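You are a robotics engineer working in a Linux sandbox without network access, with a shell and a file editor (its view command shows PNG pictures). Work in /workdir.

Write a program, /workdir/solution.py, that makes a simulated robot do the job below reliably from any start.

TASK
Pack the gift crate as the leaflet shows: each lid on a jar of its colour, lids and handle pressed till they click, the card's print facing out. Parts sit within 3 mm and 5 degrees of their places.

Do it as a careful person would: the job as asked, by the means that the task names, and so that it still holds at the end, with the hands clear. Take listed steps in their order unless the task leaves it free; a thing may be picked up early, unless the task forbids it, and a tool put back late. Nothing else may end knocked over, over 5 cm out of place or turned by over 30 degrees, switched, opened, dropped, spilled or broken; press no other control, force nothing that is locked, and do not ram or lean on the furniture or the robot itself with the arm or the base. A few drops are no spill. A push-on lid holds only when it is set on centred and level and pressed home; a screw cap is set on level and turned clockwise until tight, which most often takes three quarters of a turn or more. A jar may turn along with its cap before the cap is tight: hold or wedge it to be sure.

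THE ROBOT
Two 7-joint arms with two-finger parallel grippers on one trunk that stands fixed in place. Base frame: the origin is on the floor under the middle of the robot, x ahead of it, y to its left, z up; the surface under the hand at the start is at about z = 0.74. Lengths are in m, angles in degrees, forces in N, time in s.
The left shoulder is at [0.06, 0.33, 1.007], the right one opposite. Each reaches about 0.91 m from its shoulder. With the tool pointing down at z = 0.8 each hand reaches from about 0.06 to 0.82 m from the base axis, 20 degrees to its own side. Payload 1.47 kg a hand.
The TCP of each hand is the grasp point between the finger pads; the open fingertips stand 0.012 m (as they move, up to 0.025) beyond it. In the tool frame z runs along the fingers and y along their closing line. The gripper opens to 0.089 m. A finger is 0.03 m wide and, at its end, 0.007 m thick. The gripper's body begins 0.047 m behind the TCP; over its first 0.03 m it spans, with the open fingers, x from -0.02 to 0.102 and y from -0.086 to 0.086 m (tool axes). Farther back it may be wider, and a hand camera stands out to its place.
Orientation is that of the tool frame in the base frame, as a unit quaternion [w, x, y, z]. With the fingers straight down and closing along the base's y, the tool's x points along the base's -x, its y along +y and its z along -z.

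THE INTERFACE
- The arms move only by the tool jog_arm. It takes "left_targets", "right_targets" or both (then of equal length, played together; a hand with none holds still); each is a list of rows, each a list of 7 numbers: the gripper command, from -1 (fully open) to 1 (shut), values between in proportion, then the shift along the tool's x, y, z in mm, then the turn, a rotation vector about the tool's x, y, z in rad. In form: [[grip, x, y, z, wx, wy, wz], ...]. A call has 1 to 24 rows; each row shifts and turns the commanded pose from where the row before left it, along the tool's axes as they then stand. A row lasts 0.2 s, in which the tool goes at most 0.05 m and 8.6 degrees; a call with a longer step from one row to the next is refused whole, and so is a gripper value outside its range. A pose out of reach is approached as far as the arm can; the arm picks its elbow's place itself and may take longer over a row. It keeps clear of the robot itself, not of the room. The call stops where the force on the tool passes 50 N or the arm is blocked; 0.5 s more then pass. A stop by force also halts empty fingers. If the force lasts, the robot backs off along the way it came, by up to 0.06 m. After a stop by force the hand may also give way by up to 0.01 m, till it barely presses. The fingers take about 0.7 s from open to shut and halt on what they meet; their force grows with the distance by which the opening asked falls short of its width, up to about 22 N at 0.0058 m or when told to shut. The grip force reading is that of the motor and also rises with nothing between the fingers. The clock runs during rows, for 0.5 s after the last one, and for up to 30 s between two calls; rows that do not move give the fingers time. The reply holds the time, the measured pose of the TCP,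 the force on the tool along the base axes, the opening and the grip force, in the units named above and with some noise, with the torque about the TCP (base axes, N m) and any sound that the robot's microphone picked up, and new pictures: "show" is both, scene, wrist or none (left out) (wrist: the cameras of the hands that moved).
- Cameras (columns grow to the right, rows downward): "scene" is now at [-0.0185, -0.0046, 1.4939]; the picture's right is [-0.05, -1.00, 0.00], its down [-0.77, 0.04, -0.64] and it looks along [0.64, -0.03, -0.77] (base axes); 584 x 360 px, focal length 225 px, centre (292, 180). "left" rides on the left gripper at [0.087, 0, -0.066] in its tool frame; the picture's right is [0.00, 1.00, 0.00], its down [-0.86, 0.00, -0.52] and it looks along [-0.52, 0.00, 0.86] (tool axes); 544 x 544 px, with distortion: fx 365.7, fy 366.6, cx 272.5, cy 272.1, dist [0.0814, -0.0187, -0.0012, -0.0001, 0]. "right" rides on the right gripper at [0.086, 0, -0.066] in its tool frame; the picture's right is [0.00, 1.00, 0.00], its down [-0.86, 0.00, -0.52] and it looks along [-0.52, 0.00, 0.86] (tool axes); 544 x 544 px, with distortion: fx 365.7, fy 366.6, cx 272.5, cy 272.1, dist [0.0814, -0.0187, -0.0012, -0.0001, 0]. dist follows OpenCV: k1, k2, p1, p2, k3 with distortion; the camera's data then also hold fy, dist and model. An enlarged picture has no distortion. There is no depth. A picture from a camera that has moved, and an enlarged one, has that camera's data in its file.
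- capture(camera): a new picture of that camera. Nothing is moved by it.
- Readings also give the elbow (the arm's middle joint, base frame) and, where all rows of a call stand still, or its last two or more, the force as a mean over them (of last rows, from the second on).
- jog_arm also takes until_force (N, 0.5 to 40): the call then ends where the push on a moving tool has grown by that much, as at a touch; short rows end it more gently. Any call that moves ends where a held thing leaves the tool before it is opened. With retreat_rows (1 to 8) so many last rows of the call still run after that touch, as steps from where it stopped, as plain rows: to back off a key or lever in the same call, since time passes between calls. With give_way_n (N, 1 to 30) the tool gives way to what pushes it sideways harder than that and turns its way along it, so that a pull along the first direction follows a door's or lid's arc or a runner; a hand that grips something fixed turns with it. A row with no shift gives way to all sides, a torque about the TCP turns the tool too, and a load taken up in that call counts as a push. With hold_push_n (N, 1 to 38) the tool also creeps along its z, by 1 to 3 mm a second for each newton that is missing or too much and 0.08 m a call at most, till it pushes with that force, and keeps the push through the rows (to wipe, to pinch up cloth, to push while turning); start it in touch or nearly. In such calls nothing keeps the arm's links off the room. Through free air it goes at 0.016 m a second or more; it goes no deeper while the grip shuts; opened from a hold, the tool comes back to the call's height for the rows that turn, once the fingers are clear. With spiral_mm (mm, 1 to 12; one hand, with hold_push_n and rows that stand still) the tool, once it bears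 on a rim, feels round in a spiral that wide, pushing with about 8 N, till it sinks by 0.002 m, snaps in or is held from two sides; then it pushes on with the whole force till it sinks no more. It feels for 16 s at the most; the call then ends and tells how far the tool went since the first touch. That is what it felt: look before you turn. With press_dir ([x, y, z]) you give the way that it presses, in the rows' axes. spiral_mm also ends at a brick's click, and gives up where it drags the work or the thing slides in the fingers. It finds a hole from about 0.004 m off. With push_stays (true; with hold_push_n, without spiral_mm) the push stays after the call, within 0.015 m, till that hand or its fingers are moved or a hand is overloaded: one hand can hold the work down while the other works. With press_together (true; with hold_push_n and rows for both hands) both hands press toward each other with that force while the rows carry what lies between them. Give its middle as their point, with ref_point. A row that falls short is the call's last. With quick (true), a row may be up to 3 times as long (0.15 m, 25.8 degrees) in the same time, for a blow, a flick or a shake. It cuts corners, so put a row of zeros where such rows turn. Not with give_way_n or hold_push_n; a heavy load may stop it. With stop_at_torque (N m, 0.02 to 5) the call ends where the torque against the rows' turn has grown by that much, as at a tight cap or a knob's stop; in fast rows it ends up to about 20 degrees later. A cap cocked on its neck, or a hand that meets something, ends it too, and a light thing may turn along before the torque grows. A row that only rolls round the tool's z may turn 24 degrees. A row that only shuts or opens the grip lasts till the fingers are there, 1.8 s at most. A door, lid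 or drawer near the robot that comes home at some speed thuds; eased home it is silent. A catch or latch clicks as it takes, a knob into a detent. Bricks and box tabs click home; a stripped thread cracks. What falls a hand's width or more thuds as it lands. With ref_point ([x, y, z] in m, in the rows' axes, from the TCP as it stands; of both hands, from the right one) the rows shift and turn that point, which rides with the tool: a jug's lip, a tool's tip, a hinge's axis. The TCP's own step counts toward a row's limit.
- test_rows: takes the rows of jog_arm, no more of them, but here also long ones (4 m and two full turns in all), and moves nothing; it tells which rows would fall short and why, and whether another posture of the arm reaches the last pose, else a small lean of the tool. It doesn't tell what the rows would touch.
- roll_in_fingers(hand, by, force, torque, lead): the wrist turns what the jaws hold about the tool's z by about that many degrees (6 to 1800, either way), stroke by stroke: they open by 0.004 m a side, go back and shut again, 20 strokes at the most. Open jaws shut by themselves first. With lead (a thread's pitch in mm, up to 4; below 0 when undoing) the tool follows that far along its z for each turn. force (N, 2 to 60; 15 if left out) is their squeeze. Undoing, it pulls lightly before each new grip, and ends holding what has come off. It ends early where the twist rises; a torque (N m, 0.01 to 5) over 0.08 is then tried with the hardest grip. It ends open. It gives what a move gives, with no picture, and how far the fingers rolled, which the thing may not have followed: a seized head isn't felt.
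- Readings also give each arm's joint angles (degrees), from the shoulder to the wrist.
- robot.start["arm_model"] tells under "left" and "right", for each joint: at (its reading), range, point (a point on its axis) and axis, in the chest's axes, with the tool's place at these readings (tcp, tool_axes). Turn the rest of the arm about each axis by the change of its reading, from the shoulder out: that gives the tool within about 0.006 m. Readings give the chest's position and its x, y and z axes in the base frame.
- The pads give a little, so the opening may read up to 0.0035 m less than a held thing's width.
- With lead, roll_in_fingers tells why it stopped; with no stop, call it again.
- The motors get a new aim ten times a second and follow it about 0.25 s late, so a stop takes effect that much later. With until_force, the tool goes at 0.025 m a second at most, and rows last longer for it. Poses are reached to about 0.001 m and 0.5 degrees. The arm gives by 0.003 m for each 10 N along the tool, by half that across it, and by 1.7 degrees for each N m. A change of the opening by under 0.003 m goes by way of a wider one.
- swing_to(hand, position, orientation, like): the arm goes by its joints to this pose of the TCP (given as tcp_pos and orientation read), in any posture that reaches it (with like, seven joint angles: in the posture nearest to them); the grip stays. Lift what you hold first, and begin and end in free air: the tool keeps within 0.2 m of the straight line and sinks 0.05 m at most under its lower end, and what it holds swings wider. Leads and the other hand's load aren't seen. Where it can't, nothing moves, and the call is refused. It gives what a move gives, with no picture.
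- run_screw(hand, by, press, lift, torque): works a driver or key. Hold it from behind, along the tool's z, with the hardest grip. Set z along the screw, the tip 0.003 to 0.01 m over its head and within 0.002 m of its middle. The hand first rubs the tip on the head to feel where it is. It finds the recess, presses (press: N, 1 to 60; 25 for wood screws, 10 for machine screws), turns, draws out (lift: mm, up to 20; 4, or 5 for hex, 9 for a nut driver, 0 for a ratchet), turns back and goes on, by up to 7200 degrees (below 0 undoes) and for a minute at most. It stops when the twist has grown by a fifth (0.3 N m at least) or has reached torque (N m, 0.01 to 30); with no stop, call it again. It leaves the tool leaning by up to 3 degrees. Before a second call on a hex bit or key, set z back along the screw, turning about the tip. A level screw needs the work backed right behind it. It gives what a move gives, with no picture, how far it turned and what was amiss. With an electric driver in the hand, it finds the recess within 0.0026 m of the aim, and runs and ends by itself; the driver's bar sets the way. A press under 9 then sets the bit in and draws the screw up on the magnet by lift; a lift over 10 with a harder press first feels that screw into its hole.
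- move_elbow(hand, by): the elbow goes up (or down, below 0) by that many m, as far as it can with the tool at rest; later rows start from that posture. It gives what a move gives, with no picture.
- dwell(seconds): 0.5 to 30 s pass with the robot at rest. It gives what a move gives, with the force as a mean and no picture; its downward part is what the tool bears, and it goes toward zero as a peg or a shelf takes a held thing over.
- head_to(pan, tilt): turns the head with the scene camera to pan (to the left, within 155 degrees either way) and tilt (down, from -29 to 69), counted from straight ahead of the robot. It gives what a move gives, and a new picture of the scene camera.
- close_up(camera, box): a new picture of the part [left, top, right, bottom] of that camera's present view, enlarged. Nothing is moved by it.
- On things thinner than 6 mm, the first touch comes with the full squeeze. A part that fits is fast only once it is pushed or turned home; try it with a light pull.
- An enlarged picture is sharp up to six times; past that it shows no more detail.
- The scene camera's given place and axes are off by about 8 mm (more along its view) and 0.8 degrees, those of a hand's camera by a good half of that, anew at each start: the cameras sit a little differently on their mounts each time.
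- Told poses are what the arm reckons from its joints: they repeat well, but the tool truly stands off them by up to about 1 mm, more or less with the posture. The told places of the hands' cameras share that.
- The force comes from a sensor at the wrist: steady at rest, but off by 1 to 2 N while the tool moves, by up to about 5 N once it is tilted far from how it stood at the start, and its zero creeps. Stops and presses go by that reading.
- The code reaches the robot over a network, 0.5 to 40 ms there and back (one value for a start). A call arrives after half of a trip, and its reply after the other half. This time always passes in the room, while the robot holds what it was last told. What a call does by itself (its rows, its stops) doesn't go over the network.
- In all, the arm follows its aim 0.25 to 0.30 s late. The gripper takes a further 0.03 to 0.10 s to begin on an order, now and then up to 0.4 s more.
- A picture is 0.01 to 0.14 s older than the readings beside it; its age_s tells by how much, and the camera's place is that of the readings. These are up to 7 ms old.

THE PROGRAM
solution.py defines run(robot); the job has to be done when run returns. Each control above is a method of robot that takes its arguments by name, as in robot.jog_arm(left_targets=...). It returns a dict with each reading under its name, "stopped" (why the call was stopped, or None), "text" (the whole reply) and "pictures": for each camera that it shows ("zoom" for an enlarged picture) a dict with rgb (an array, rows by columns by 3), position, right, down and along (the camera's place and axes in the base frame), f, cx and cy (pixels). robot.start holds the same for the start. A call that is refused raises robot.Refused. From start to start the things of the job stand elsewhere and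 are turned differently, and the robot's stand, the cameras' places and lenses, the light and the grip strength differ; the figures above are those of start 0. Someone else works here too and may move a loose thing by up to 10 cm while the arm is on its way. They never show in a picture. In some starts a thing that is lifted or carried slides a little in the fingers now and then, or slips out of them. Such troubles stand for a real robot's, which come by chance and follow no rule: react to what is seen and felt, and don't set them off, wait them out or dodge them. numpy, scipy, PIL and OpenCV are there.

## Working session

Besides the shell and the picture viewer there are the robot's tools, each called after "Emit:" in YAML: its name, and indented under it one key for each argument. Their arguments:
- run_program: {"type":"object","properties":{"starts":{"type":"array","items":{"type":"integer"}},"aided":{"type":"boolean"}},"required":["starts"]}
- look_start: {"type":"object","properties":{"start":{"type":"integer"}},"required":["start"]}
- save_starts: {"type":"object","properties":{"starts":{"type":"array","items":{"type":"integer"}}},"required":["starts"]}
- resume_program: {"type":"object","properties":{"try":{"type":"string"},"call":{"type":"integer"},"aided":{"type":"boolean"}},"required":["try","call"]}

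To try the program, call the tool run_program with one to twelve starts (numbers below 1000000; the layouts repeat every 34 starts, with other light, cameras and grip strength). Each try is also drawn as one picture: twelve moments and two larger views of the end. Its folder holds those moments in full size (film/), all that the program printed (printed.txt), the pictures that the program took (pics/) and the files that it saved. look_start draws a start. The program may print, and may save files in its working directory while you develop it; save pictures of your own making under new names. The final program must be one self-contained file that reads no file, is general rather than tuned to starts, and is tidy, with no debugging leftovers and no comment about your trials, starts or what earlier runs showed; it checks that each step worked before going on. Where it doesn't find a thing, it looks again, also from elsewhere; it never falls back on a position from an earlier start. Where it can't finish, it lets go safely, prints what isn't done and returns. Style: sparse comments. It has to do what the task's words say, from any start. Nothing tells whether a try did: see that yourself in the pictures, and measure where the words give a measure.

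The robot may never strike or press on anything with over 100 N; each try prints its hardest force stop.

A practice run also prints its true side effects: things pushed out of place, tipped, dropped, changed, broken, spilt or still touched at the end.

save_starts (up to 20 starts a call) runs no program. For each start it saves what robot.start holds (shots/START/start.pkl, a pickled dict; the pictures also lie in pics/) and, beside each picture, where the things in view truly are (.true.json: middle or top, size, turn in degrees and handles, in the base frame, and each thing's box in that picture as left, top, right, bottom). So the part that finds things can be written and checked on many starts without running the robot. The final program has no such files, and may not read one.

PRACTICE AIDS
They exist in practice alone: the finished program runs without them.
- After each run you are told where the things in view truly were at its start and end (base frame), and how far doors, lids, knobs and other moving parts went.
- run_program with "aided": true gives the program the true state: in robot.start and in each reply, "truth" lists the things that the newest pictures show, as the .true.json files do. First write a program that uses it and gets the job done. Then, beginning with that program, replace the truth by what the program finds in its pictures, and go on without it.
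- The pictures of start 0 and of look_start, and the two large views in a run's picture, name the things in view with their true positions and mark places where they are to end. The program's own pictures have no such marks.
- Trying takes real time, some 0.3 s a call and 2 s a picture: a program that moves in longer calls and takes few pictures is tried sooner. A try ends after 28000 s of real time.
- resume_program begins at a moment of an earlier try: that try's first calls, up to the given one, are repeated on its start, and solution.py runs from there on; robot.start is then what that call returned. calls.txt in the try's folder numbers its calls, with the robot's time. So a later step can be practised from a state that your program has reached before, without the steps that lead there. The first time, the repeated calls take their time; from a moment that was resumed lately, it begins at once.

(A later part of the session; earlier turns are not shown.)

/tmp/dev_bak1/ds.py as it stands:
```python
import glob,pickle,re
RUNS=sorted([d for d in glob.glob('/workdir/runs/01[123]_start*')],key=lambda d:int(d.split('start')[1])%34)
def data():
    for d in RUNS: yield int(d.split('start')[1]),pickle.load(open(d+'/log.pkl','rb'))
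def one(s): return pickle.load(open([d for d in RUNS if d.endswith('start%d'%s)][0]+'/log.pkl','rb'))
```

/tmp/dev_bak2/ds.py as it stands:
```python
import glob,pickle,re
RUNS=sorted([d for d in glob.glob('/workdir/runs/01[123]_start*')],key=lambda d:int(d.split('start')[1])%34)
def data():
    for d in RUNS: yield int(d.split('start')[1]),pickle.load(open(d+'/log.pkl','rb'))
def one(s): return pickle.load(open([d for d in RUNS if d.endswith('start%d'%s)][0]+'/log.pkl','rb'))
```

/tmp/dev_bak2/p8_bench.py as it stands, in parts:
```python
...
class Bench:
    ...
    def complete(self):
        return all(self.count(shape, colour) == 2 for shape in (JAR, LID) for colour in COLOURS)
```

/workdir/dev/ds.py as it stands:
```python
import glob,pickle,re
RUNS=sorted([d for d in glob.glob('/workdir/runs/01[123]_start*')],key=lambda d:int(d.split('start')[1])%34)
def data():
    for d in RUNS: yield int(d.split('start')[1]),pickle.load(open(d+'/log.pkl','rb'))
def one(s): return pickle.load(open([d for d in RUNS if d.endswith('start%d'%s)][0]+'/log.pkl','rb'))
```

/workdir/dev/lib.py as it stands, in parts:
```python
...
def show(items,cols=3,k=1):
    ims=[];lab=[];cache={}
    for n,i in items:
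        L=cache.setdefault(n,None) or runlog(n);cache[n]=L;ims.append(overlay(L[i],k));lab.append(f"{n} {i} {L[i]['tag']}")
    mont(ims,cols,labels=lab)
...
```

Emit:
run_program:
  starts: [0,1,4,11,12,14,10,16]
  aided: true

```text
start 0: the program ran to its end; ended at 1271 s after 798 calls; force stops 0; side effects: none; picture: runs/019_start0/film.png
truly, at the start (base frame, m): gift crate middle [0.59, -0.06, 0.764], turned -90.0 degrees; long divider middle [0.728, 0.22, 0.766], turned -90.0 degrees; short divider middle [0.654, 0.22, 0.766], turned 0.0 degrees; short divider middle [0.691, 0.22, 0.766], turned 0.0 degrees; chilli jar middle [0.862, 0.22, 0.782], turned -77.0 degrees; chilli jar middle [0.428, -0.105, 0.782], turned -154.0 degrees; celery jar middle [0.512, 0.3, 0.786], turned -90.0 degrees; celery jar middle [0.73, 0.012, 0.782], turned -93.0 degrees; cheese jar middle [0.411, 0.309, 0.782], turned 124.0 degrees; cheese jar middle [0.41, 0.135, 0.782], turned 51.0 degrees; gift card middle [0.748, -0.31, 0.774], turned -91.0 degrees; red lid middle [0.388, -0.231, 0.746], turned 69.0 degrees; red lid middle [0.686, -0.286, 0.75], turned 84.0 degrees; green lid middle [0.652, -0.358, 0.75], turned -102.0 degrees; green lid middle [0.708, -0.061, 0.746], turned 94.0 degrees; yellow lid middle [0.425, 0.029, 0.746], turned 11.0 degrees
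truly, at the end (base frame, m): gift crate middle [0.59, -0.06, 0.764], turned -90.0 degrees; long divider middle [0.594, -0.06, 0.767], turned -90.0 degrees; short divider middle [0.593, -0.092, 0.767], turned 90.0 degrees; short divider middle [0.594, -0.028, 0.767], turned -90.0 degrees; chilli jar middle [0.561, 0.003, 0.789], turned -117.0 degrees; chilli jar middle [0.626, 0.005, 0.789], turned -169.0 degrees; celery jar middle [0.625, -0.06, 0.789], turned -98.0 degrees; celery jar middle [0.562, -0.061, 0.789], turned -108.0 degrees; cheese jar middle [0.562, -0.125, 0.789], turned 132.0 degrees; cheese jar middle [0.626, -0.124, 0.789], turned 12.0 degrees; gift card middle [0.523, -0.06, 0.78], turned -90.0 degrees; red lid middle [0.626, 0.005, 0.829], turned 85.0 degrees; red lid middle [0.561, 0.003, 0.829], turned 106.0 degrees; green lid middle [0.625, -0.06, 0.829], turned -138.0 degrees; green lid middle [0.562, -0.061, 0.829], turned 122.0 degrees; yellow lid middle [0.626, -0.124, 0.829], turned -42.0 degrees
[233|27] Trying again: the fingers did not close on the green jar.
[282|36]   missing [] []
[420|46] load red jar 0.73 [-6.3  0.3  3.9] 9.8
[420|47]   TRUE slide red jar [ 1.5  0.2 -3.9] 0
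[420|47] Trying again: the red jar cannot be brought to its place.
[436|50]   missing [] [('chilli jar', [0.334, 0.607, 1.0], 28)]
[436|50] put_down red jar
[442|51]   TRUE slide red jar [ 0.1 -0.3 -2.3] 10
[453|52] moved red jar [0.318 0.176]
[493|57] inspect [[0.7, -0.6], [-0.8, 0.1], [0.4, 0.1], [-0.0, 0.0], [0.3, -0.1], [0.0, -0.4]]
[544|61] green lid first 2.2 then 1.2 8 snap
[678|72] inspect [[1.2, -0.8], [-0.3, 0.0], [1.0, 0.3], [0.4, -0.6], [0.8, -0.2], [0.2, 0.1]]
[698|74] load handle 0.94 [-0.   0.1  1.5] 0.2
[740|77] miss card 12.8 True
[745|78] load card 0.9 [1.8 0.1 1. ] 3.4
[759|79] miss card 14.1 True
[763|80]   TRUE slide card [-0.8  0.1  2.4] 3
[768|80] miss card 16.4 True
[772|81]   TRUE slide card [-0.5  0.5  2.1] 3
[794|84] inspect [[1.3, -0.8], [-0.2, -0.0], [1.0, 0.1], [0.4, -0.7], [0.8, -0.2], [0.2, 0.2], [0.1, -0.0], [0.3, -0.1]]
[798|84] FINAL 16 worst 1.3 []
[798|84] calls 798 cpu 91

start 1: the program ran to its end; ended at 693 s after 420 calls; force stops 0; side effects: none; picture: runs/019_start1/film.png
truly, at the start (base frame, m): gift crate middle [0.646, -0.176, 0.764], turned -91.0 degrees; long divider middle [0.788, 0.134, 0.766], turned -89.0 degrees; short divider middle [0.714, 0.132, 0.766], turned 1.0 degrees; short divider middle [0.751, 0.133, 0.766], turned 1.0 degrees; chilli jar middle [0.457, -0.03, 0.782], turned -58.0 degrees; chilli jar middle [0.47, -0.11, 0.782], turned -92.0 degrees; celery jar middle [0.435, 0.133, 0.782], turned -132.0 degrees; celery jar middle [0.77, -0.184, 0.782], turned 78.0 degrees; cheese jar middle [0.462, 0.245, 0.782], turned 151.0 degrees; cheese jar middle [0.61, 0.186, 0.786], turned 90.0 degrees; gift card middle [0.782, -0.404, 0.774], turned -90.0 degrees; red lid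 middle [0.396, -0.357, 0.746], turned 74.0 degrees; red lid middle [0.774, -0.284, 0.746], turned 127.0 degrees; green lid middle [0.601, -0.599, 0.746], turned -71.0 degrees; green lid middle [0.837, -0.452, 0.746], turned 32.0 degrees; yellow lid middle [0.461, -0.243, 0.746], turned -17.0 degrees
truly, at the end (base frame, m): gift crate middle [0.646, -0.177, 0.764], turned -91.0 degrees; long divider middle [0.65, -0.178, 0.767], turned -91.0 degrees; short divider middle [0.649, -0.21, 0.767], turned 89.0 degrees; short divider middle [0.65, -0.146, 0.767], turned 89.0 degrees; chilli jar middle [0.457, -0.03, 0.782], turned -58.0 degrees; chilli jar middle [0.684, -0.114, 0.789], turned -116.0 degrees; celery jar middle [0.682, -0.178, 0.789], turned 160.0 degrees; celery jar middle [0.795, -0.167, 0.782], turned 79.0 degrees; cheese jar middle [0.681, -0.242, 0.789], turned 74.0 degrees; cheese jar middle [0.617, -0.241, 0.789], turned 25.0 degrees; gift card middle [0.782, -0.404, 0.774], turned -90.0 degrees; red lid middle [0.396, -0.357, 0.746], turned 74.0 degrees; red lid middle [0.774, -0.284, 0.746], turned 127.0 degrees; green lid middle [0.837, -0.452, 0.746], turned 32.0 degrees; yellow lid middle [0.461, -0.243, 0.746], turned -17.0 degrees; yellow lid middle [0.705, -0.448, 0.75], turned -19.0 degrees
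[71|13]   TRUE slide long divider [-0.4 -0.2  2.1] 2
[147|17] miss short divider -0.6 False
[152|18] load short divider 0.89 [ 0.9  0.  -0.2] 0.6
[182|20] Trying again: the yellow jar is not where it was.
[196|22]   missing [] []
[316|31] Trying again: the fingers met something over the green jar.
[331|33]   missing [] []
[334|34] Trying again: the green jar is not where it was.
[348|36]   missing [] []
[351|37] Trying again: the green jar is not where it was.
[365|39]   missing [] []
[368|40] Trying again: the green jar is not where it was.
[382|42]   missing [] []
[385|43] Trying again: the green jar is not where it was.
[399|45]   missing [] []
[402|46] Trying again: the green jar is not where it was.
[416|48]   missing [] []
[419|49] Trying again: the green jar is not where it was.
[419|49]  1821, in run
    try: _run(spy)
         ~~~~^^^^^
  File "solution.py", line 1760, in run
    Packer(robot).work()
    ~~~~~~~~~~~~~~~~~~^^
  File "solution.py", line 1752, in work
    self.keep_trying(lambda: self.advance(step), lambda: sum(bool(p.part) for p in step) > filled)
    ~~~~~~~~~~~~~~~~^^^^^^^^^^^^^^^^^^^^^^^^^^^^^^^^^^^^^^^^^^^^^^^^^^^^^^^^^^^^^^^^^^^^^^^^^^^^^^
  File "solution.py", line 1744, in keep_trying
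    raise Trouble("too many tries")
<run_path>.Trouble: too many tries

[420|49] FINAL 16 worst 341.0 8 out
[420|49] calls 420 cpu 80

start 4: the program ran to its end; ended at 1168 s after 723 calls; force stops 0; side effects: none; picture: runs/019_start4/film.png
truly, at the start (base frame, m): gift crate middle [0.572, 0.054, 0.764], turned -88.0 degrees; long divider middle [0.74, 0.322, 0.766], turned -91.0 degrees; short divider middle [0.666, 0.324, 0.766], turned -1.0 degrees; short divider middle [0.703, 0.323, 0.766], turned -1.0 degrees; chilli jar middle [0.603, 0.366, 0.786], turned -31.0 degrees; chilli jar middle [0.447, -0.058, 0.782], turned -91.0 degrees; celery jar middle [0.409, 0.338, 0.782], turned 128.0 degrees; celery jar middle [0.613, 0.237, 0.786], turned -84.0 degrees; cheese jar middle [0.52, 0.286, 0.786], turned 21.0 degrees; cheese jar middle [0.417, 0.102, 0.782], turned 38.0 degrees; gift card middle [0.732, -0.204, 0.774], turned -90.0 degrees; red lid middle [0.651, -0.416, 0.746], turned 118.0 degrees; red lid middle [0.889, -0.218, 0.746], turned 59.0 degrees; green lid middle [0.712, 0.138, 0.746], turned -58.0 degrees; green lid middle [0.716, 0.002, 0.746], turned -144.0 degrees; yellow lid middle [0.391, -0.139, 0.746], turned -148.0 degrees
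truly, at the end (base frame, m): gift crate middle [0.573, 0.054, 0.764], turned -88.0 degrees; long divider middle [0.577, 0.054, 0.767], turned -88.0 degrees; short divider middle [0.579, 0.022, 0.767], turned 92.0 degrees; short divider middle [0.576, 0.086, 0.767], turned -88.0 degrees; chilli jar middle [0.544, 0.117, 0.789], turned -67.0 degrees; chilli jar middle [0.607, 0.119, 0.789], turned -96.0 degrees; celery jar middle [0.609, 0.055, 0.789], turned 47.0 degrees; celery jar middle [0.546, 0.053, 0.789], turned -89.0 degrees; cheese jar middle [0.612, -0.009, 0.789], turned -7.0 degrees; cheese jar middle [0.548, -0.012, 0.789], turned 48.0 degrees; gift card middle [0.506, 0.051, 0.78], turned -87.0 degrees; red lid middle [0.607, 0.119, 0.829], turned 128.0 degrees; red lid middle [0.544, 0.117, 0.829], turned 91.0 degrees; green lid middle [0.609, 0.055, 0.829], turned -56.0 degrees; green lid middle [0.546, 0.053, 0.829], turned -134.0 degrees; yellow lid middle [0.612, -0.009, 0.829], turned 177.0 degrees
[212|22] moved yellow jar [0.378 0.155]
[332|33] inspect [[0.1, 0.7], [0.0, 0.1], [0.4, 0.5], [0.4, 0.1], [0.4, -0.0], [0.4, 0.1]]
[385|37]   TRUE slide green lid [ 1.8  0.6 -1.7] 0
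[392|37] miss green lid 8.4 True
[396|38]   TRUE slide green lid [0.  1.1 0.7] 2
[422|42] Trying again: the yellow lid was not seen steadily.
[433|43]   missing [] []
[445|47] Trying again: the yellow lid was not seen steadily.
[456|48]   missing [] []
[465|49] Trying again: the fingers met something over the yellow lid.
[477|50]   missing [] []
[488|51] Trying again: the fingers met something over the yellow lid.
[500|52]   missing [] []
[522|54] weak packed yellow jar 0.0
[611|60] weak packed red jar 0.0
[637|63] inspect [[-0.5, 1.2], [-0.1, 0.1], [-0.2, 0.8], [0.5, -0.4], [0.3, 0.1], [0.2, -0.2]]
[659|65] load handle 0.99 [ 0.8 -0.5  1. ] 0.2
[719|71] inspect [[-0.4, 1.2], [0.1, 0.0], [-0.2, 0.7], [0.6, -0.5], [0.4, -0.0], [0.2, -0.3], [-0.1, 0.1], [0.2, -0.1]]
[723|71] FINAL 16 worst 1.7 []
[723|71] calls 723 cpu 92

start 11: the program ran to its end; ended at 1045 s after 650 calls; force stops 0; side effects: none; picture: runs/019_start11/film.png
truly, at the start (base frame, m): gift crate middle [0.59, -0.06, 0.764], turned -90.0 degrees; long divider middle [0.728, 0.22, 0.766], turned -90.0 degrees; short divider middle [0.654, 0.22, 0.766], turned 0.0 degrees; short divider middle [0.691, 0.22, 0.766], turned 0.0 degrees; chilli jar middle [0.605, 0.136, 0.786], turned 26.0 degrees; chilli jar middle [0.793, 0.286, 0.782], turned 39.0 degrees; celery jar middle [0.355, 0.198, 0.782], turned -130.0 degrees; celery jar middle [0.367, 0.082, 0.782], turned -160.0 degrees; cheese jar middle [0.589, 0.314, 0.786], turned 157.0 degrees; cheese jar middle [0.543, 0.225, 0.786], turned 22.0 degrees; gift card middle [0.732, -0.304, 0.774], turned -90.0 degrees; red lid middle [0.514, -0.346, 0.75], turned -90.0 degrees; red lid middle [0.456, 0.001, 0.746],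 turned 114.0 degrees; green lid middle [0.396, -0.428, 0.746], turned -83.0 degrees; green lid middle [0.664, -0.315, 0.75], turned 6.0 degrees; yellow lid middle [0.714, -0.102, 0.746], turned -172.0 degrees
truly, at the end (base frame, m): gift crate middle [0.591, -0.061, 0.764], turned -90.0 degrees; long divider middle [0.595, -0.061, 0.767], turned -90.0 degrees; short divider middle [0.595, -0.093, 0.767], turned 90.0 degrees; short divider middle [0.595, -0.028, 0.767], turned -90.0 degrees; chilli jar middle [0.627, 0.003, 0.789], turned -12.0 degrees; chilli jar middle [0.563, 0.003, 0.789], turned 2.0 degrees; celery jar middle [0.628, -0.06, 0.789], turned -168.0 degrees; celery jar middle [0.564, -0.062, 0.789], turned -144.0 degrees; cheese jar middle [0.628, -0.126, 0.789], turned 96.0 degrees; cheese jar middle [0.563, -0.125, 0.789], turned 59.0 degrees; gift card middle [0.524, -0.061, 0.78], turned -90.0 degrees; red lid middle [0.563, 0.003, 0.829], turned -22.0 degrees; red lid middle [0.627, 0.003, 0.829], turned 106.0 degrees; green lid middle [0.564, -0.062, 0.829], turned -15.0 degrees; green lid middle [0.628, -0.06, 0.829], turned 29.0 degrees; yellow lid middle [0.628, -0.126, 0.829], turned -161.0 degrees
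[298|26]   TRUE slide green jar [ 1.4  0.4 -2.3] 0
[353|31] inspect [[0.1, 0.2], [-0.2, -0.2], [0.9, 0.9], [-0.1, 0.7], [0.2, 0.1], [0.8, -0.2]]
[368|32] Trying again: the fingers did not close on the yellow lid.
[380|33]   missing [] []
[457|39] weak packed yellow jar 0.57
[564|48] inspect [[0.3, 0.5], [0.1, -0.2], [1.2, 1.1], [-0.3, 1.0], [0.2, 0.1], [1.0, 0.2]]
[587|50] load handle 0.97 [ 0.4 -0.3  1.7] 0.3
[646|56] inspect [[0.4, 0.4], [0.3, -0.2], [1.3, 0.9], [-0.2, 1.0], [0.1, 0.2], [1.0, 0.4], [0.0, 0.1], [0.0, 0.3]]
[650|56] FINAL 16 worst 1.8 []
[650|56] calls 650 cpu 61

start 12: the program ran to its end; ended at 1250 s after 716 calls; force stops 0; side effects: none; picture: runs/019_start12/film.png
truly, at the start (base frame, m): gift crate middle [0.67, -0.114, 0.764], turned 165.0 degrees; long divider middle [0.785, 0.191, 0.766], turned -89.0 degrees; short divider middle [0.711, 0.19, 0.766], turned 1.0 degrees; short divider middle [0.748, 0.191, 0.766], turned 1.0 degrees; chilli jar middle [0.398, 0.078, 0.782], turned -74.0 degrees; chilli jar middle [0.447, -0.112, 0.782], turned 85.0 degrees; celery jar middle [0.568, 0.266, 0.786], turned -89.0 degrees; celery jar middle [0.621, 0.113, 0.786], turned 64.0 degrees; cheese jar middle [0.433, 0.286, 0.782], turned -104.0 degrees; cheese jar middle [0.647, 0.212, 0.786], turned 25.0 degrees; gift card middle [0.782, -0.354, 0.774], turned -90.0 degrees; red lid middle [0.573, -0.404, 0.75], turned -128.0 degrees; red lid middle [0.724, -0.312, 0.75], turned -90.0 degrees; green lid middle [0.644, -0.312, 0.75], turned -90.0 degrees; green lid middle [0.683, -0.548, 0.746], turned 158.0 degrees; yellow lid middle [0.416, -0.025, 0.746], turned -95.0 degrees
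truly, at the end (base frame, m): gift crate middle [0.672, -0.115, 0.764], turned 165.0 degrees; long divider middle [0.67, -0.119, 0.767], turned -15.0 degrees; short divider middle [0.701, -0.127, 0.767], turned 165.0 degrees; short divider middle [0.64, -0.11, 0.767], turned -15.0 degrees; chilli jar middle [0.742, -0.104, 0.789], turned -30.0 degrees; chilli jar middle [0.724, -0.165, 0.789], turned 70.0 degrees; celery jar middle [0.679, -0.087, 0.789], turned -97.0 degrees; celery jar middle [0.662, -0.15, 0.789], turned 41.0 degrees; cheese jar middle [0.618, -0.071, 0.789], turned -157.0 degrees; cheese jar middle [0.6, -0.131, 0.789], turned 24.0 degrees; gift card middle [0.689, -0.049, 0.78], turned 165.0 degrees; red lid middle [0.742, -0.104, 0.829], turned 45.0 degrees; red lid middle [0.724, -0.165, 0.829], turned -83.0 degrees; green lid middle [0.662, -0.15, 0.829], turned -128.0 degrees; green lid middle [0.679, -0.087, 0.829], turned 180.0 degrees; yellow lid middle [0.6, -0.131, 0.829], turned -133.0 degrees
[152|17] hand_over short divider
[161|18]   TRUE slide short divider [ 0.9  0.2 -0.7] 16
[240|23]   TRUE slide red jar [ 1.6  0.5 -3.7] 0
[386|34] inspect [[-0.5, -0.9], [-0.0, -1.1], [-0.1, -0.7], [0.4, 0.4], [-0.5, 0.2], [-0.0, -0.7]]
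[586|49] inspect [[-0.3, -0.6], [0.1, -1.3], [0.0, -0.9], [-0.3, 0.3], [-0.6, 0.4], [1.0, -1.3]]
[603|51] load handle 0.96 [ 0.3 -0.3  1.9] 0.1
[661|57] inspect [[-0.3, -0.5], [0.0, -1.2], [0.1, -1.0], [-0.2, 0.3], [-0.5, 0.4], [1.0, -1.5], [-0.2, -0.1], [1.1, -0.1]]
[661|57] straighten yellow lid
[661|57] Trying again: the yellow lid cannot be reached.
[669|57]   missing [] []
[678|60] inspect [[-0.3, -0.7], [0.1, -1.4], [-0.0, -1.0], [-0.2, 0.2], [-0.7, 0.5], [1.0, -1.6], [-0.3, -0.1], [0.9, -0.1]]
[678|60] straighten yellow lid
[678|60] Trying again: the yellow lid cannot be reached.
[686|60]   missing [] []
[695|63] inspect [[-0.4, -0.5], [-0.0, -1.2], [-0.0, -0.9], [-0.3, 0.3], [-0.5, 0.3], [1.1, -1.5], [-0.1, -0.1], [1.0, -0.2]]
[695|63] straighten yellow lid
[695|63] Trying again: the yellow lid cannot be reached.
[703|63]   missing [] []
[712|66] inspect [[-0.4, -0.6], [0.0, -1.3], [0.0, -0.9], [-0.2, 0.3], [-0.6, 0.4], [1.1, -1.4], [-0.2, -0.0], [1.1, -0.2]]
[716|66] FINAL 16 worst 2.1 []
[716|66] calls 716 cpu 133

start 14: the program ran to its end; ended at 1242 s after 732 calls; force stops 0; side effects: none; picture: runs/019_start14/film.png
truly, at the start (base frame, m): gift crate middle [0.7, -0.155, 0.764], turned -1.0 degrees; long divider middle [0.778, 0.17, 0.766], turned -90.0 degrees; short divider middle [0.704, 0.17, 0.766], turned 0.0 degrees; short divider middle [0.741, 0.17, 0.766], turned 0.0 degrees; chilli jar middle [0.645, 0.077, 0.786], turned 16.0 degrees; chilli jar middle [0.659, -0.022, 0.782], turned 41.0 degrees; celery jar middle [0.895, 0.197, 0.782], turned 0.0 degrees; celery jar middle [0.455, 0.005, 0.782], turned -164.0 degrees; cheese jar middle [0.468, 0.18, 0.782], turned -171.0 degrees; cheese jar middle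 [0.585, 0.211, 0.786], turned 115.0 degrees; gift card middle [0.787, -0.354, 0.774], turned -91.0 degrees; red lid middle [0.401, -0.357, 0.746], turned 110.0 degrees; red lid middle [0.673, -0.303, 0.75], turned -46.0 degrees; green lid middle [0.515, -0.194, 0.746], turned 116.0 degrees; green lid middle [0.565, -0.307, 0.75], turned 32.0 degrees; yellow lid middle [0.831, -0.435, 0.746], turned -94.0 degrees
truly, at the end (base frame, m): gift crate middle [0.703, -0.156, 0.764], turned -1.0 degrees; long divider middle [0.703, -0.152, 0.767], turned -1.0 degrees; short divider middle [0.671, -0.152, 0.767], turned -1.0 degrees; short divider middle [0.735, -0.152, 0.767], turned 0.0 degrees; chilli jar middle [0.639, -0.119, 0.789], turned -82.0 degrees; chilli jar middle [0.639, -0.183, 0.789], turned 18.0 degrees; celery jar middle [0.704, -0.12, 0.789], turned -126.0 degrees; celery jar middle [0.703, -0.184, 0.789], turned 159.0 degrees; cheese jar middle [0.768, -0.184, 0.789], turned 98.0 degrees; cheese jar middle [0.767, -0.12, 0.789], turned 122.0 degrees; gift card middle [0.703, -0.222, 0.78], turned 0.0 degrees; red lid middle [0.639, -0.183, 0.829], turned 94.0 degrees; red lid middle [0.639, -0.119, 0.829], turned -9.0 degrees; green lid middle [0.703, -0.184, 0.829], turned 85.0 degrees; green lid middle [0.704, -0.12, 0.829], turned -171.0 degrees; yellow lid middle [0.767, -0.12, 0.829], turned -49.0 degrees
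[68|12]   TRUE slide long divider [ 2.9 -0.9  0.7] 0
[102|13] hand_over short divider
[111|14]   TRUE slide short divider [-1.6  1.   1.1] 15
[131|15]   TRUE slide short divider [ 2.5  0.1 -0.3] 0
[171|17]   TRUE slide short divider [ 1.8 -1.9  0.9] 0
[304|24] load green jar 0.74 [ -3.9   0.1 -10.1] 15.6
[304|25]   TRUE slide green jar [-3.9 -2.2  8.1] 0
[304|25] Trying again: the green jar cannot be brought to its place.
[315|26]   missing [] [('celery jar', [0.335, 0.609, 1.006], 35)]
[315|26] put_down green jar
[321|27]   TRUE slide green jar [-0.9 -1.9 -1.1] 16
[324|28]   TRUE slide green jar [ 0.1 -1.1 -2.2] 6
[435|37] inspect [[0.6, 0.3], [0.3, 0.1], [0.1, 0.2], [0.5, 0.1], [0.8, 0.9], [0.0, -0.3]]
[595|49] put_down handle
[648|55] inspect [[0.8, 0.8], [0.3, 0.2], [0.3, 0.4], [0.9, -0.1], [1.2, 0.8], [0.1, 0.0]]
[668|57] load handle 0.99 [0.  0.1 1.8] 0.3
[728|63] inspect [[0.8, 0.9], [0.3, 0.3], [0.3, 0.4], [1.0, 0.0], [1.2, 0.5], [0.1, -0.1], [0.2, -0.1], [0.5, 0.7]]
[732|63] FINAL 16 worst 2.2 []
[732|63] calls 732 cpu 109

start 10: the program ran to its end; ended at 1085 s after 678 calls; force stops 0; side effects: none; picture: runs/019_start10/film.png
truly, at the start (base frame, m): gift crate middle [0.614, 0.067, 0.764], turned -1.0 degrees; long divider middle [0.724, 0.319, 0.766], turned -92.0 degrees; short divider middle [0.65, 0.321, 0.766], turned -2.0 degrees; short divider middle [0.687, 0.32, 0.766], turned -2.0 degrees; chilli jar middle [0.59, 0.368, 0.786], turned 91.0 degrees; chilli jar middle [0.395, 0.25, 0.782], turned 96.0 degrees; celery jar middle [0.51, 0.405, 0.786], turned -92.0 degrees; celery jar middle [0.571, 0.284, 0.786], turned 153.0 degrees; cheese jar middle [0.9, 0.301, 0.782], turned 72.0 degrees; cheese jar middle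 [0.446, 0.085, 0.782], turned -118.0 degrees; gift card middle [0.732, -0.204, 0.774], turned -90.0 degrees; red lid middle [0.409, -0.186, 0.746], turned -104.0 degrees; red lid middle [0.674, -0.162, 0.75], turned -90.0 degrees; green lid middle [0.554, -0.169, 0.75], turned -15.0 degrees; green lid middle [0.674, -0.246, 0.75], turned -90.0 degrees; yellow lid middle [0.399, -0.085, 0.746], turned 2.0 degrees
truly, at the end (base frame, m): gift crate middle [0.615, 0.067, 0.764], turned -2.0 degrees; long divider middle [0.615, 0.071, 0.767], turned -1.0 degrees; short divider middle [0.583, 0.071, 0.767], turned -2.0 degrees; short divider middle [0.647, 0.07, 0.767], turned 178.0 degrees; chilli jar middle [0.553, 0.105, 0.789], turned 44.0 degrees; chilli jar middle [0.55, 0.04, 0.789], turned 101.0 degrees; celery jar middle [0.616, 0.103, 0.789], turned -138.0 degrees; celery jar middle [0.613, 0.038, 0.789], turned 159.0 degrees; cheese jar middle [0.682, 0.102, 0.789], turned 35.0 degrees; cheese jar middle [0.679, 0.037, 0.789], turned -105.0 degrees; gift card middle [0.613, -0.001, 0.78], turned -2.0 degrees; red lid middle [0.55, 0.04, 0.829], turned -90.0 degrees; red lid middle [0.553, 0.105, 0.829], turned -69.0 degrees; green lid middle [0.613, 0.038, 0.829], turned 6.0 degrees; green lid middle [0.616, 0.103, 0.829], turned -9.0 degrees; yellow lid middle [0.679, 0.037, 0.829], turned 61.0 degrees
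[209|19] load yellow jar 0.74 [ -1.3   0.3 -12.6] 14.6
[209|20]   TRUE slide yellow jar [-5.3 -0.4 11.2] 0
[209|20] Trying again: the yellow jar cannot be brought to its place.
[219|21]   missing [] [('cheese jar', [0.335, 0.609, 1.001], 35)]
[219|21] put_down yellow jar
[225|22]   TRUE slide yellow jar [ 2.   0.1 -5.4] 14
[228|22] load yellow jar 0.7 [-0.2 -0.1 -0.3] 0.8
[228|23]   TRUE slide yellow jar [ 0.9 -0.5 -4.8] 12
[239|24] moved yellow jar [0.314 0.18 ]
[401|37] inspect [[-0.5, -0.1], [0.1, -0.6], [-0.5, -0.2], [0.3, -0.1], [0.3, -0.4], [0.4, 0.3]]
[594|52] inspect [[0.3, 0.1], [1.0, 0.3], [-0.9, -0.1], [-0.0, -0.1], [0.2, 0.1], [1.5, 0.8]]
[618|54] load handle 0.97 [-0.6 -0.4  2.3] 0.2
[674|60] inspect [[0.4, 0.1], [0.8, 0.2], [-0.8, -0.1], [-0.2, -0.1], [0.1, -0.1], [1.4, 0.7], [-0.1, -0.1], [0.1, -0.3]]
[678|60] FINAL 16 worst 2.5 ['cheese jar [ 2.  2. -0.] tilt 0']
[678|60] calls 678 cpu 63

start 16: the program ran to its end; ended at 1649 s after 994 calls; force stops 0; side effects: none; picture: runs/019_start16/film.png
truly, at the start (base frame, m): gift crate middle [0.636, 0.002, 0.764], turned -91.0 degrees; long divider middle [0.767, 0.304, 0.766], turned -91.0 degrees; short divider middle [0.693, 0.305, 0.766], turned -1.0 degrees; short divider middle [0.73, 0.305, 0.766], turned -1.0 degrees; chilli jar middle [0.454, 0.04, 0.782], turned 92.0 degrees; chilli jar middle [0.908, 0.265, 0.782], turned -132.0 degrees; celery jar middle [0.552, 0.387, 0.786], turned -91.0 degrees; celery jar middle [0.771, 0.0, 0.782], turned 49.0 degrees; cheese jar middle [0.571, 0.305, 0.786], turned -53.0 degrees; cheese jar middle [0.611, 0.221, 0.786], turned 69.0 degrees; gift card middle [0.782, -0.254, 0.774], turned -90.0 degrees; red lid middle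 [0.639, -0.471, 0.746], turned 96.0 degrees; red lid middle [0.584, -0.22, 0.75], turned -13.0 degrees; green lid middle [0.463, -0.161, 0.746], turned -82.0 degrees; green lid middle [0.899, -0.29, 0.746], turned -28.0 degrees; yellow lid middle [0.409, -0.304, 0.746], turned -164.0 degrees
truly, at the end (base frame, m): gift crate middle [0.636, 0.001, 0.764], turned -91.0 degrees; long divider middle [0.64, 0.001, 0.767], turned -91.0 degrees; short divider middle [0.641, 0.033, 0.767], turned -91.0 degrees; short divider middle [0.64, -0.031, 0.767], turned 90.0 degrees; chilli jar middle [0.673, 0.065, 0.789], turned 77.0 degrees; chilli jar middle [0.61, 0.065, 0.789], turned -163.0 degrees; celery jar middle [0.673, 0.0, 0.789], turned -128.0 degrees; celery jar middle [0.609, 0.0, 0.789], turned 34.0 degrees; cheese jar middle [0.608, -0.063, 0.789], turned -62.0 degrees; cheese jar middle [0.672, -0.064, 0.789], turned 22.0 degrees; gift card middle [0.569, 0.001, 0.78], turned -90.0 degrees; red lid middle [0.61, 0.065, 0.829], turned 111.0 degrees; red lid middle [0.673, 0.065, 0.829], turned -22.0 degrees; green lid middle [0.673, 0.0, 0.829], turned -75.0 degrees; green lid middle [0.609, 0.0, 0.829], turned 2.0 degrees; yellow lid middle [0.672, -0.064, 0.829], turned 172.0 degrees
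 the fingers.
[80|12]   missing [] []
[80|12] Trying again: the right arm stopped on its way: fell short.
[97|14]   missing [] []
[152|18]   TRUE slide short divider [-0.2 -0.6  2.3] 3
[158|18] short divider first 5.2 then 0.8 7 
[188|20]   TRUE slide short divider [-0.7 -0.7  2.5] 3
[197|20] short divider first 4.8 then 0.2 7 
[358|32]   TRUE slide red jar [-13.3  -0.2  14.5] 0
[358|32] Trying again: the red jar cannot be brought to its place.
[368|33]   missing [] [('chilli jar', [0.333, 0.61, 1.004], 42)]
[368|33] put_down red jar
[377|35]   TRUE slide red jar [ 1.5 -0.5 -0.8] 6
[424|40] inspect [[-0.1, 1.0], [-0.7, 0.5], [0.5, 0.9], [0.2, 0.9], [0.6, 1.2], [1.0, 0.6]]
[561|50] weak packed green jar 0.0
[616|55] inspect [[0.2, 1.0], [-0.5, 0.5], [0.9, 0.8], [0.2, 0.7], [0.2, 0.6], [0.9, 0.0]]
[635|57] load handle 0.97 [1.  0.1 1.7] 0.2
[649|58] miss handle -1.1 False
[654|59] load handle 0.98 [-0.4  0.1  7.2] 0.1
[697|62] miss card 11.4 True
[702|63] load card 0.65 [-1.   0.1 -0.3] 0.1
[708|64]   TRUE slide card [ 0.5 -0.5  2.5] 4
[716|64] miss card 16.6 True
[720|65]   TRUE slide card [-0.  -1.1  2.5] 3
[728|65] miss card 22.8 True
[732|66]   TRUE slide card [-2.1 -0.5  6. ] 8
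[737|66] miss card 22.1 True
[741|67]   TRUE slide card [-2.  -0.5  5.4] 8
[745|67] miss card 15.9 True
[750|68] load card 0.77 [2.3 0.2 3.1] 6.0
[764|69] miss card 12.4 True
[768|70]   TRUE slide card [ 0.2 -1.1 -0.7] 2
[775|70] miss card 14.2 True
[779|71]   TRUE slide card [ 0.4 -1.4 -0.1] 2
[787|71] miss card 15.4 True
[788|71] Trying again: the card would not go home.
[795|71]   missing [] [('gift card', [0.36, -0.577, 0.979], 8)]
[798|72]   TRUE slide card [ 0.8 -1.1  0.1] 2
[806|72] miss card 12.3 True
[811|73] load card 0.66 [ 3.2  0.1 -1.3] 3.0
[817|74]   TRUE slide card [ 0.1 -1.4 -0.7] 2
[825|74] miss card 12.0 True
[837|75] miss card 12.1 True
[849|76] miss card 11.9 True
[859|77] miss card 36.0 True
[864|78] load card 0.78 [-1.6  0.2  1. ] 1.0
[878|79] miss card 10.9 True
[888|80] miss card 14.8 True
[900|81] miss card 14.2 True
[901|81] Trying again: the card would not go home.
[908|81]   missing [] [('gift card', [0.357, -0.576, 0.981], 8)]
[919|82] miss card 11.0 True
[924|83] load card 0.7 [0.  0.2 0.4] 0.2
[938|84] miss card 10.4 True
[950|85] miss card 10.4 True
[962|86] miss card 12.0 True
[990|90] inspect [[0.3, 1.1], [-0.5, 0.5], [0.8, 0.8], [0.2, 0.9], [0.0, 0.5], [0.8, 0.1], [-0.3, 0.0], [0.2, 0.1]]
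[994|90] FINAL 16 worst 2.1 []
[994|90] calls 994 cpu 79
```

```bash
cd /workdir/dev
head -12 ../runs/019_start16/printed.txt | cut -c1-250; python - <<'E'
from lib import *
show([('019_start1',i) for i in (30,31,33,34)]+[('019_start4',i) for i in (39,40,41,48)],4)
E
```

```text
[64|11]   SLIP 110.8 taken at (108.5, [0.7676, 0.317, 0.795]) now [0.7671, 0.3168, 0.8455] in ['<lambda>', 'advance', 'fetch', 'rise']
[64|11] Trying again: the long divider slipped out of the fingers.
[80|12]   missing [] []
[80|12] Trying again: the right arm stopped on its way: fell short.
[97|14]   missing [] []
[152|18]   TRUE slide short divider [-0.2 -0.6  2.3] 3
[158|18] short divider first 5.2 then 0.8 7 
[188|20]   TRUE slide short divider [-0.7 -0.7  2.5] 3
[197|20] short divider first 4.8 then 0.2 7 
[358|32]   TRUE slide red jar [-13.3  -0.2  14.5] 0
[358|32] Trying again: the red jar cannot be brought to its place.
[368|33]   missing [] [('chilli jar', [0.333, 0.61, 1.004], 42)]
```

View /workdir/pics/m.png

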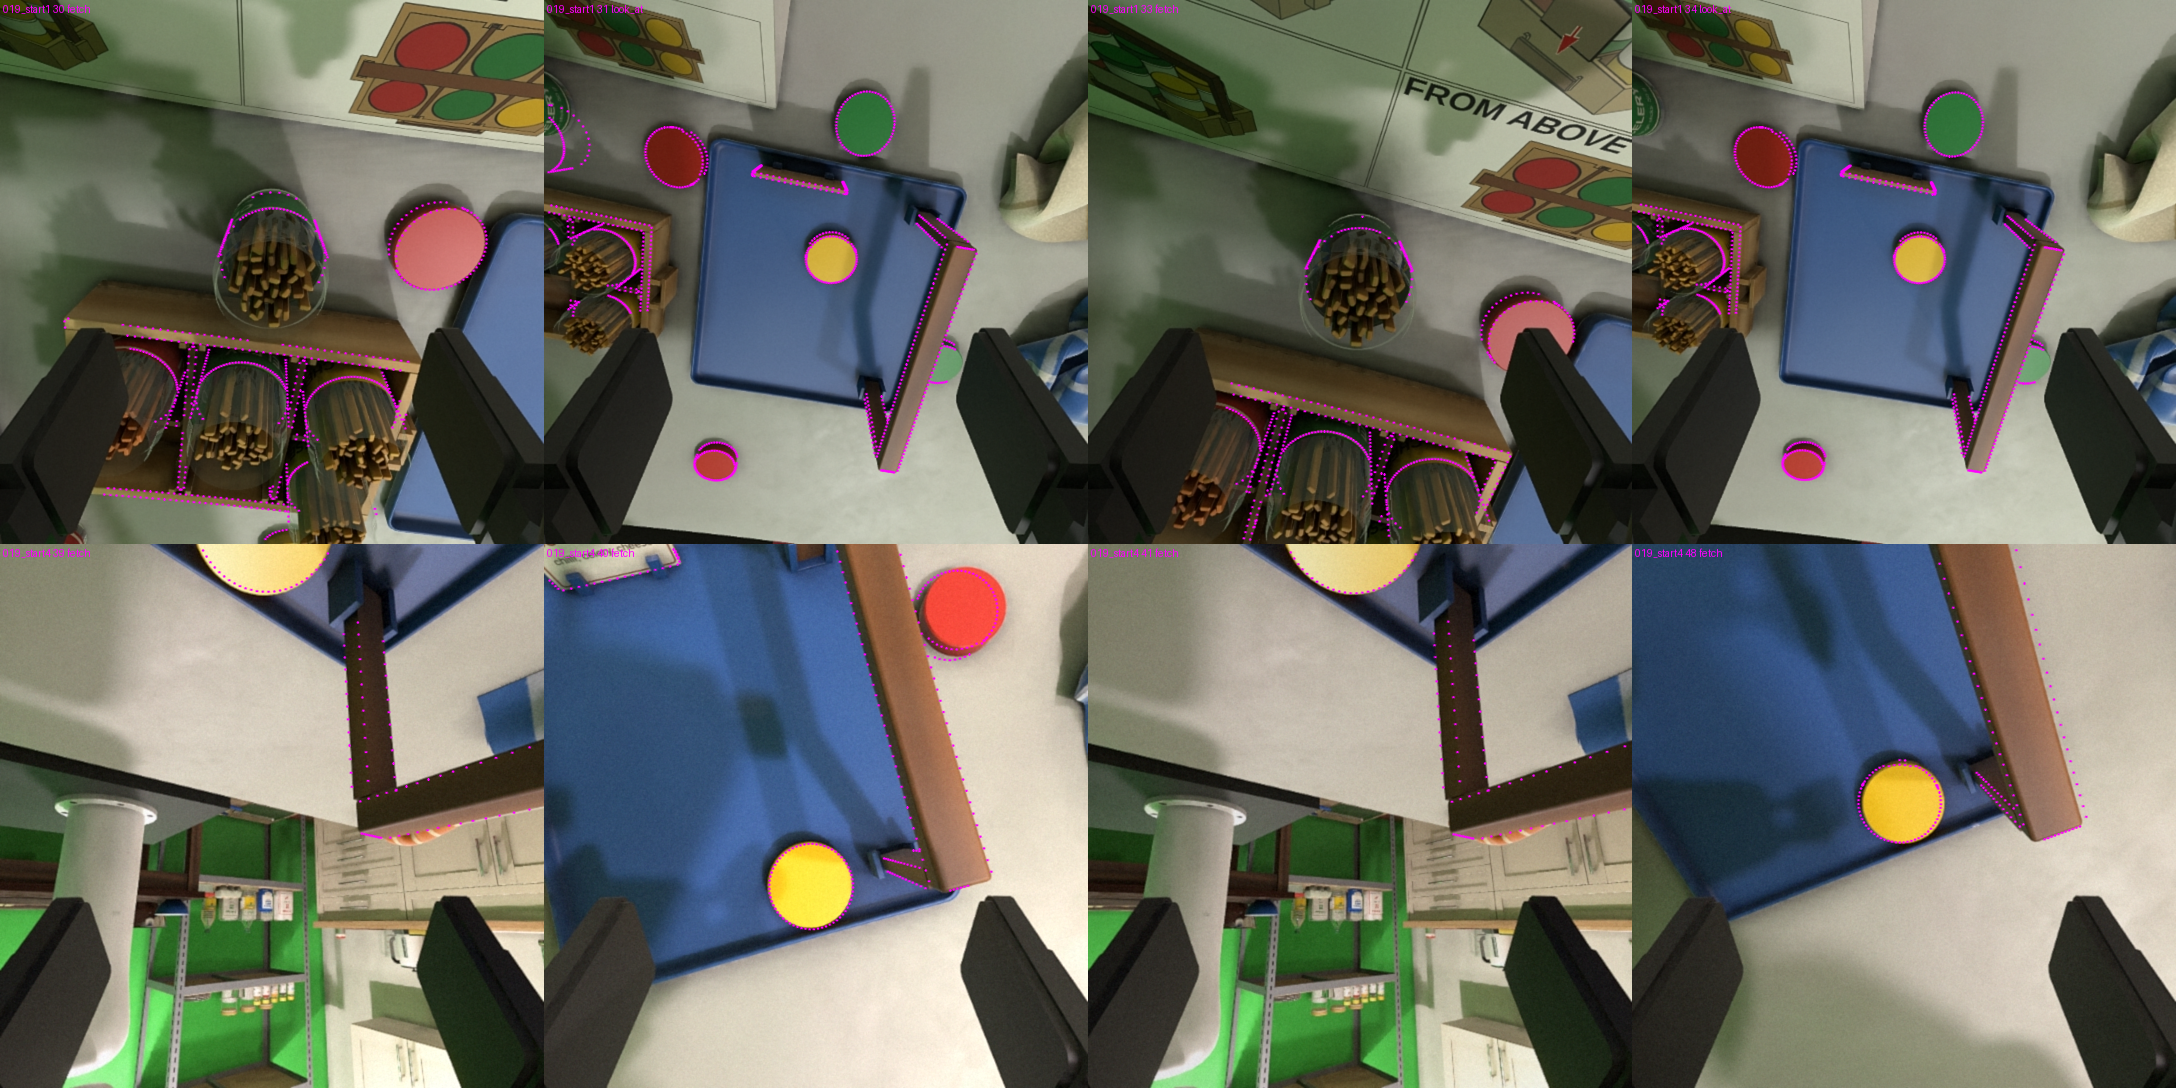

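```bash
cd /workdir/dev; python - <<'E'
from lib import *
show([('019_start0',46),('019_start14',24),('019_start10',19),('019_start16',31),('019_start4',53),('019_start16',49),('019_start16',62),('019_start16',61)],4)
E
```

```text
(no output)
```

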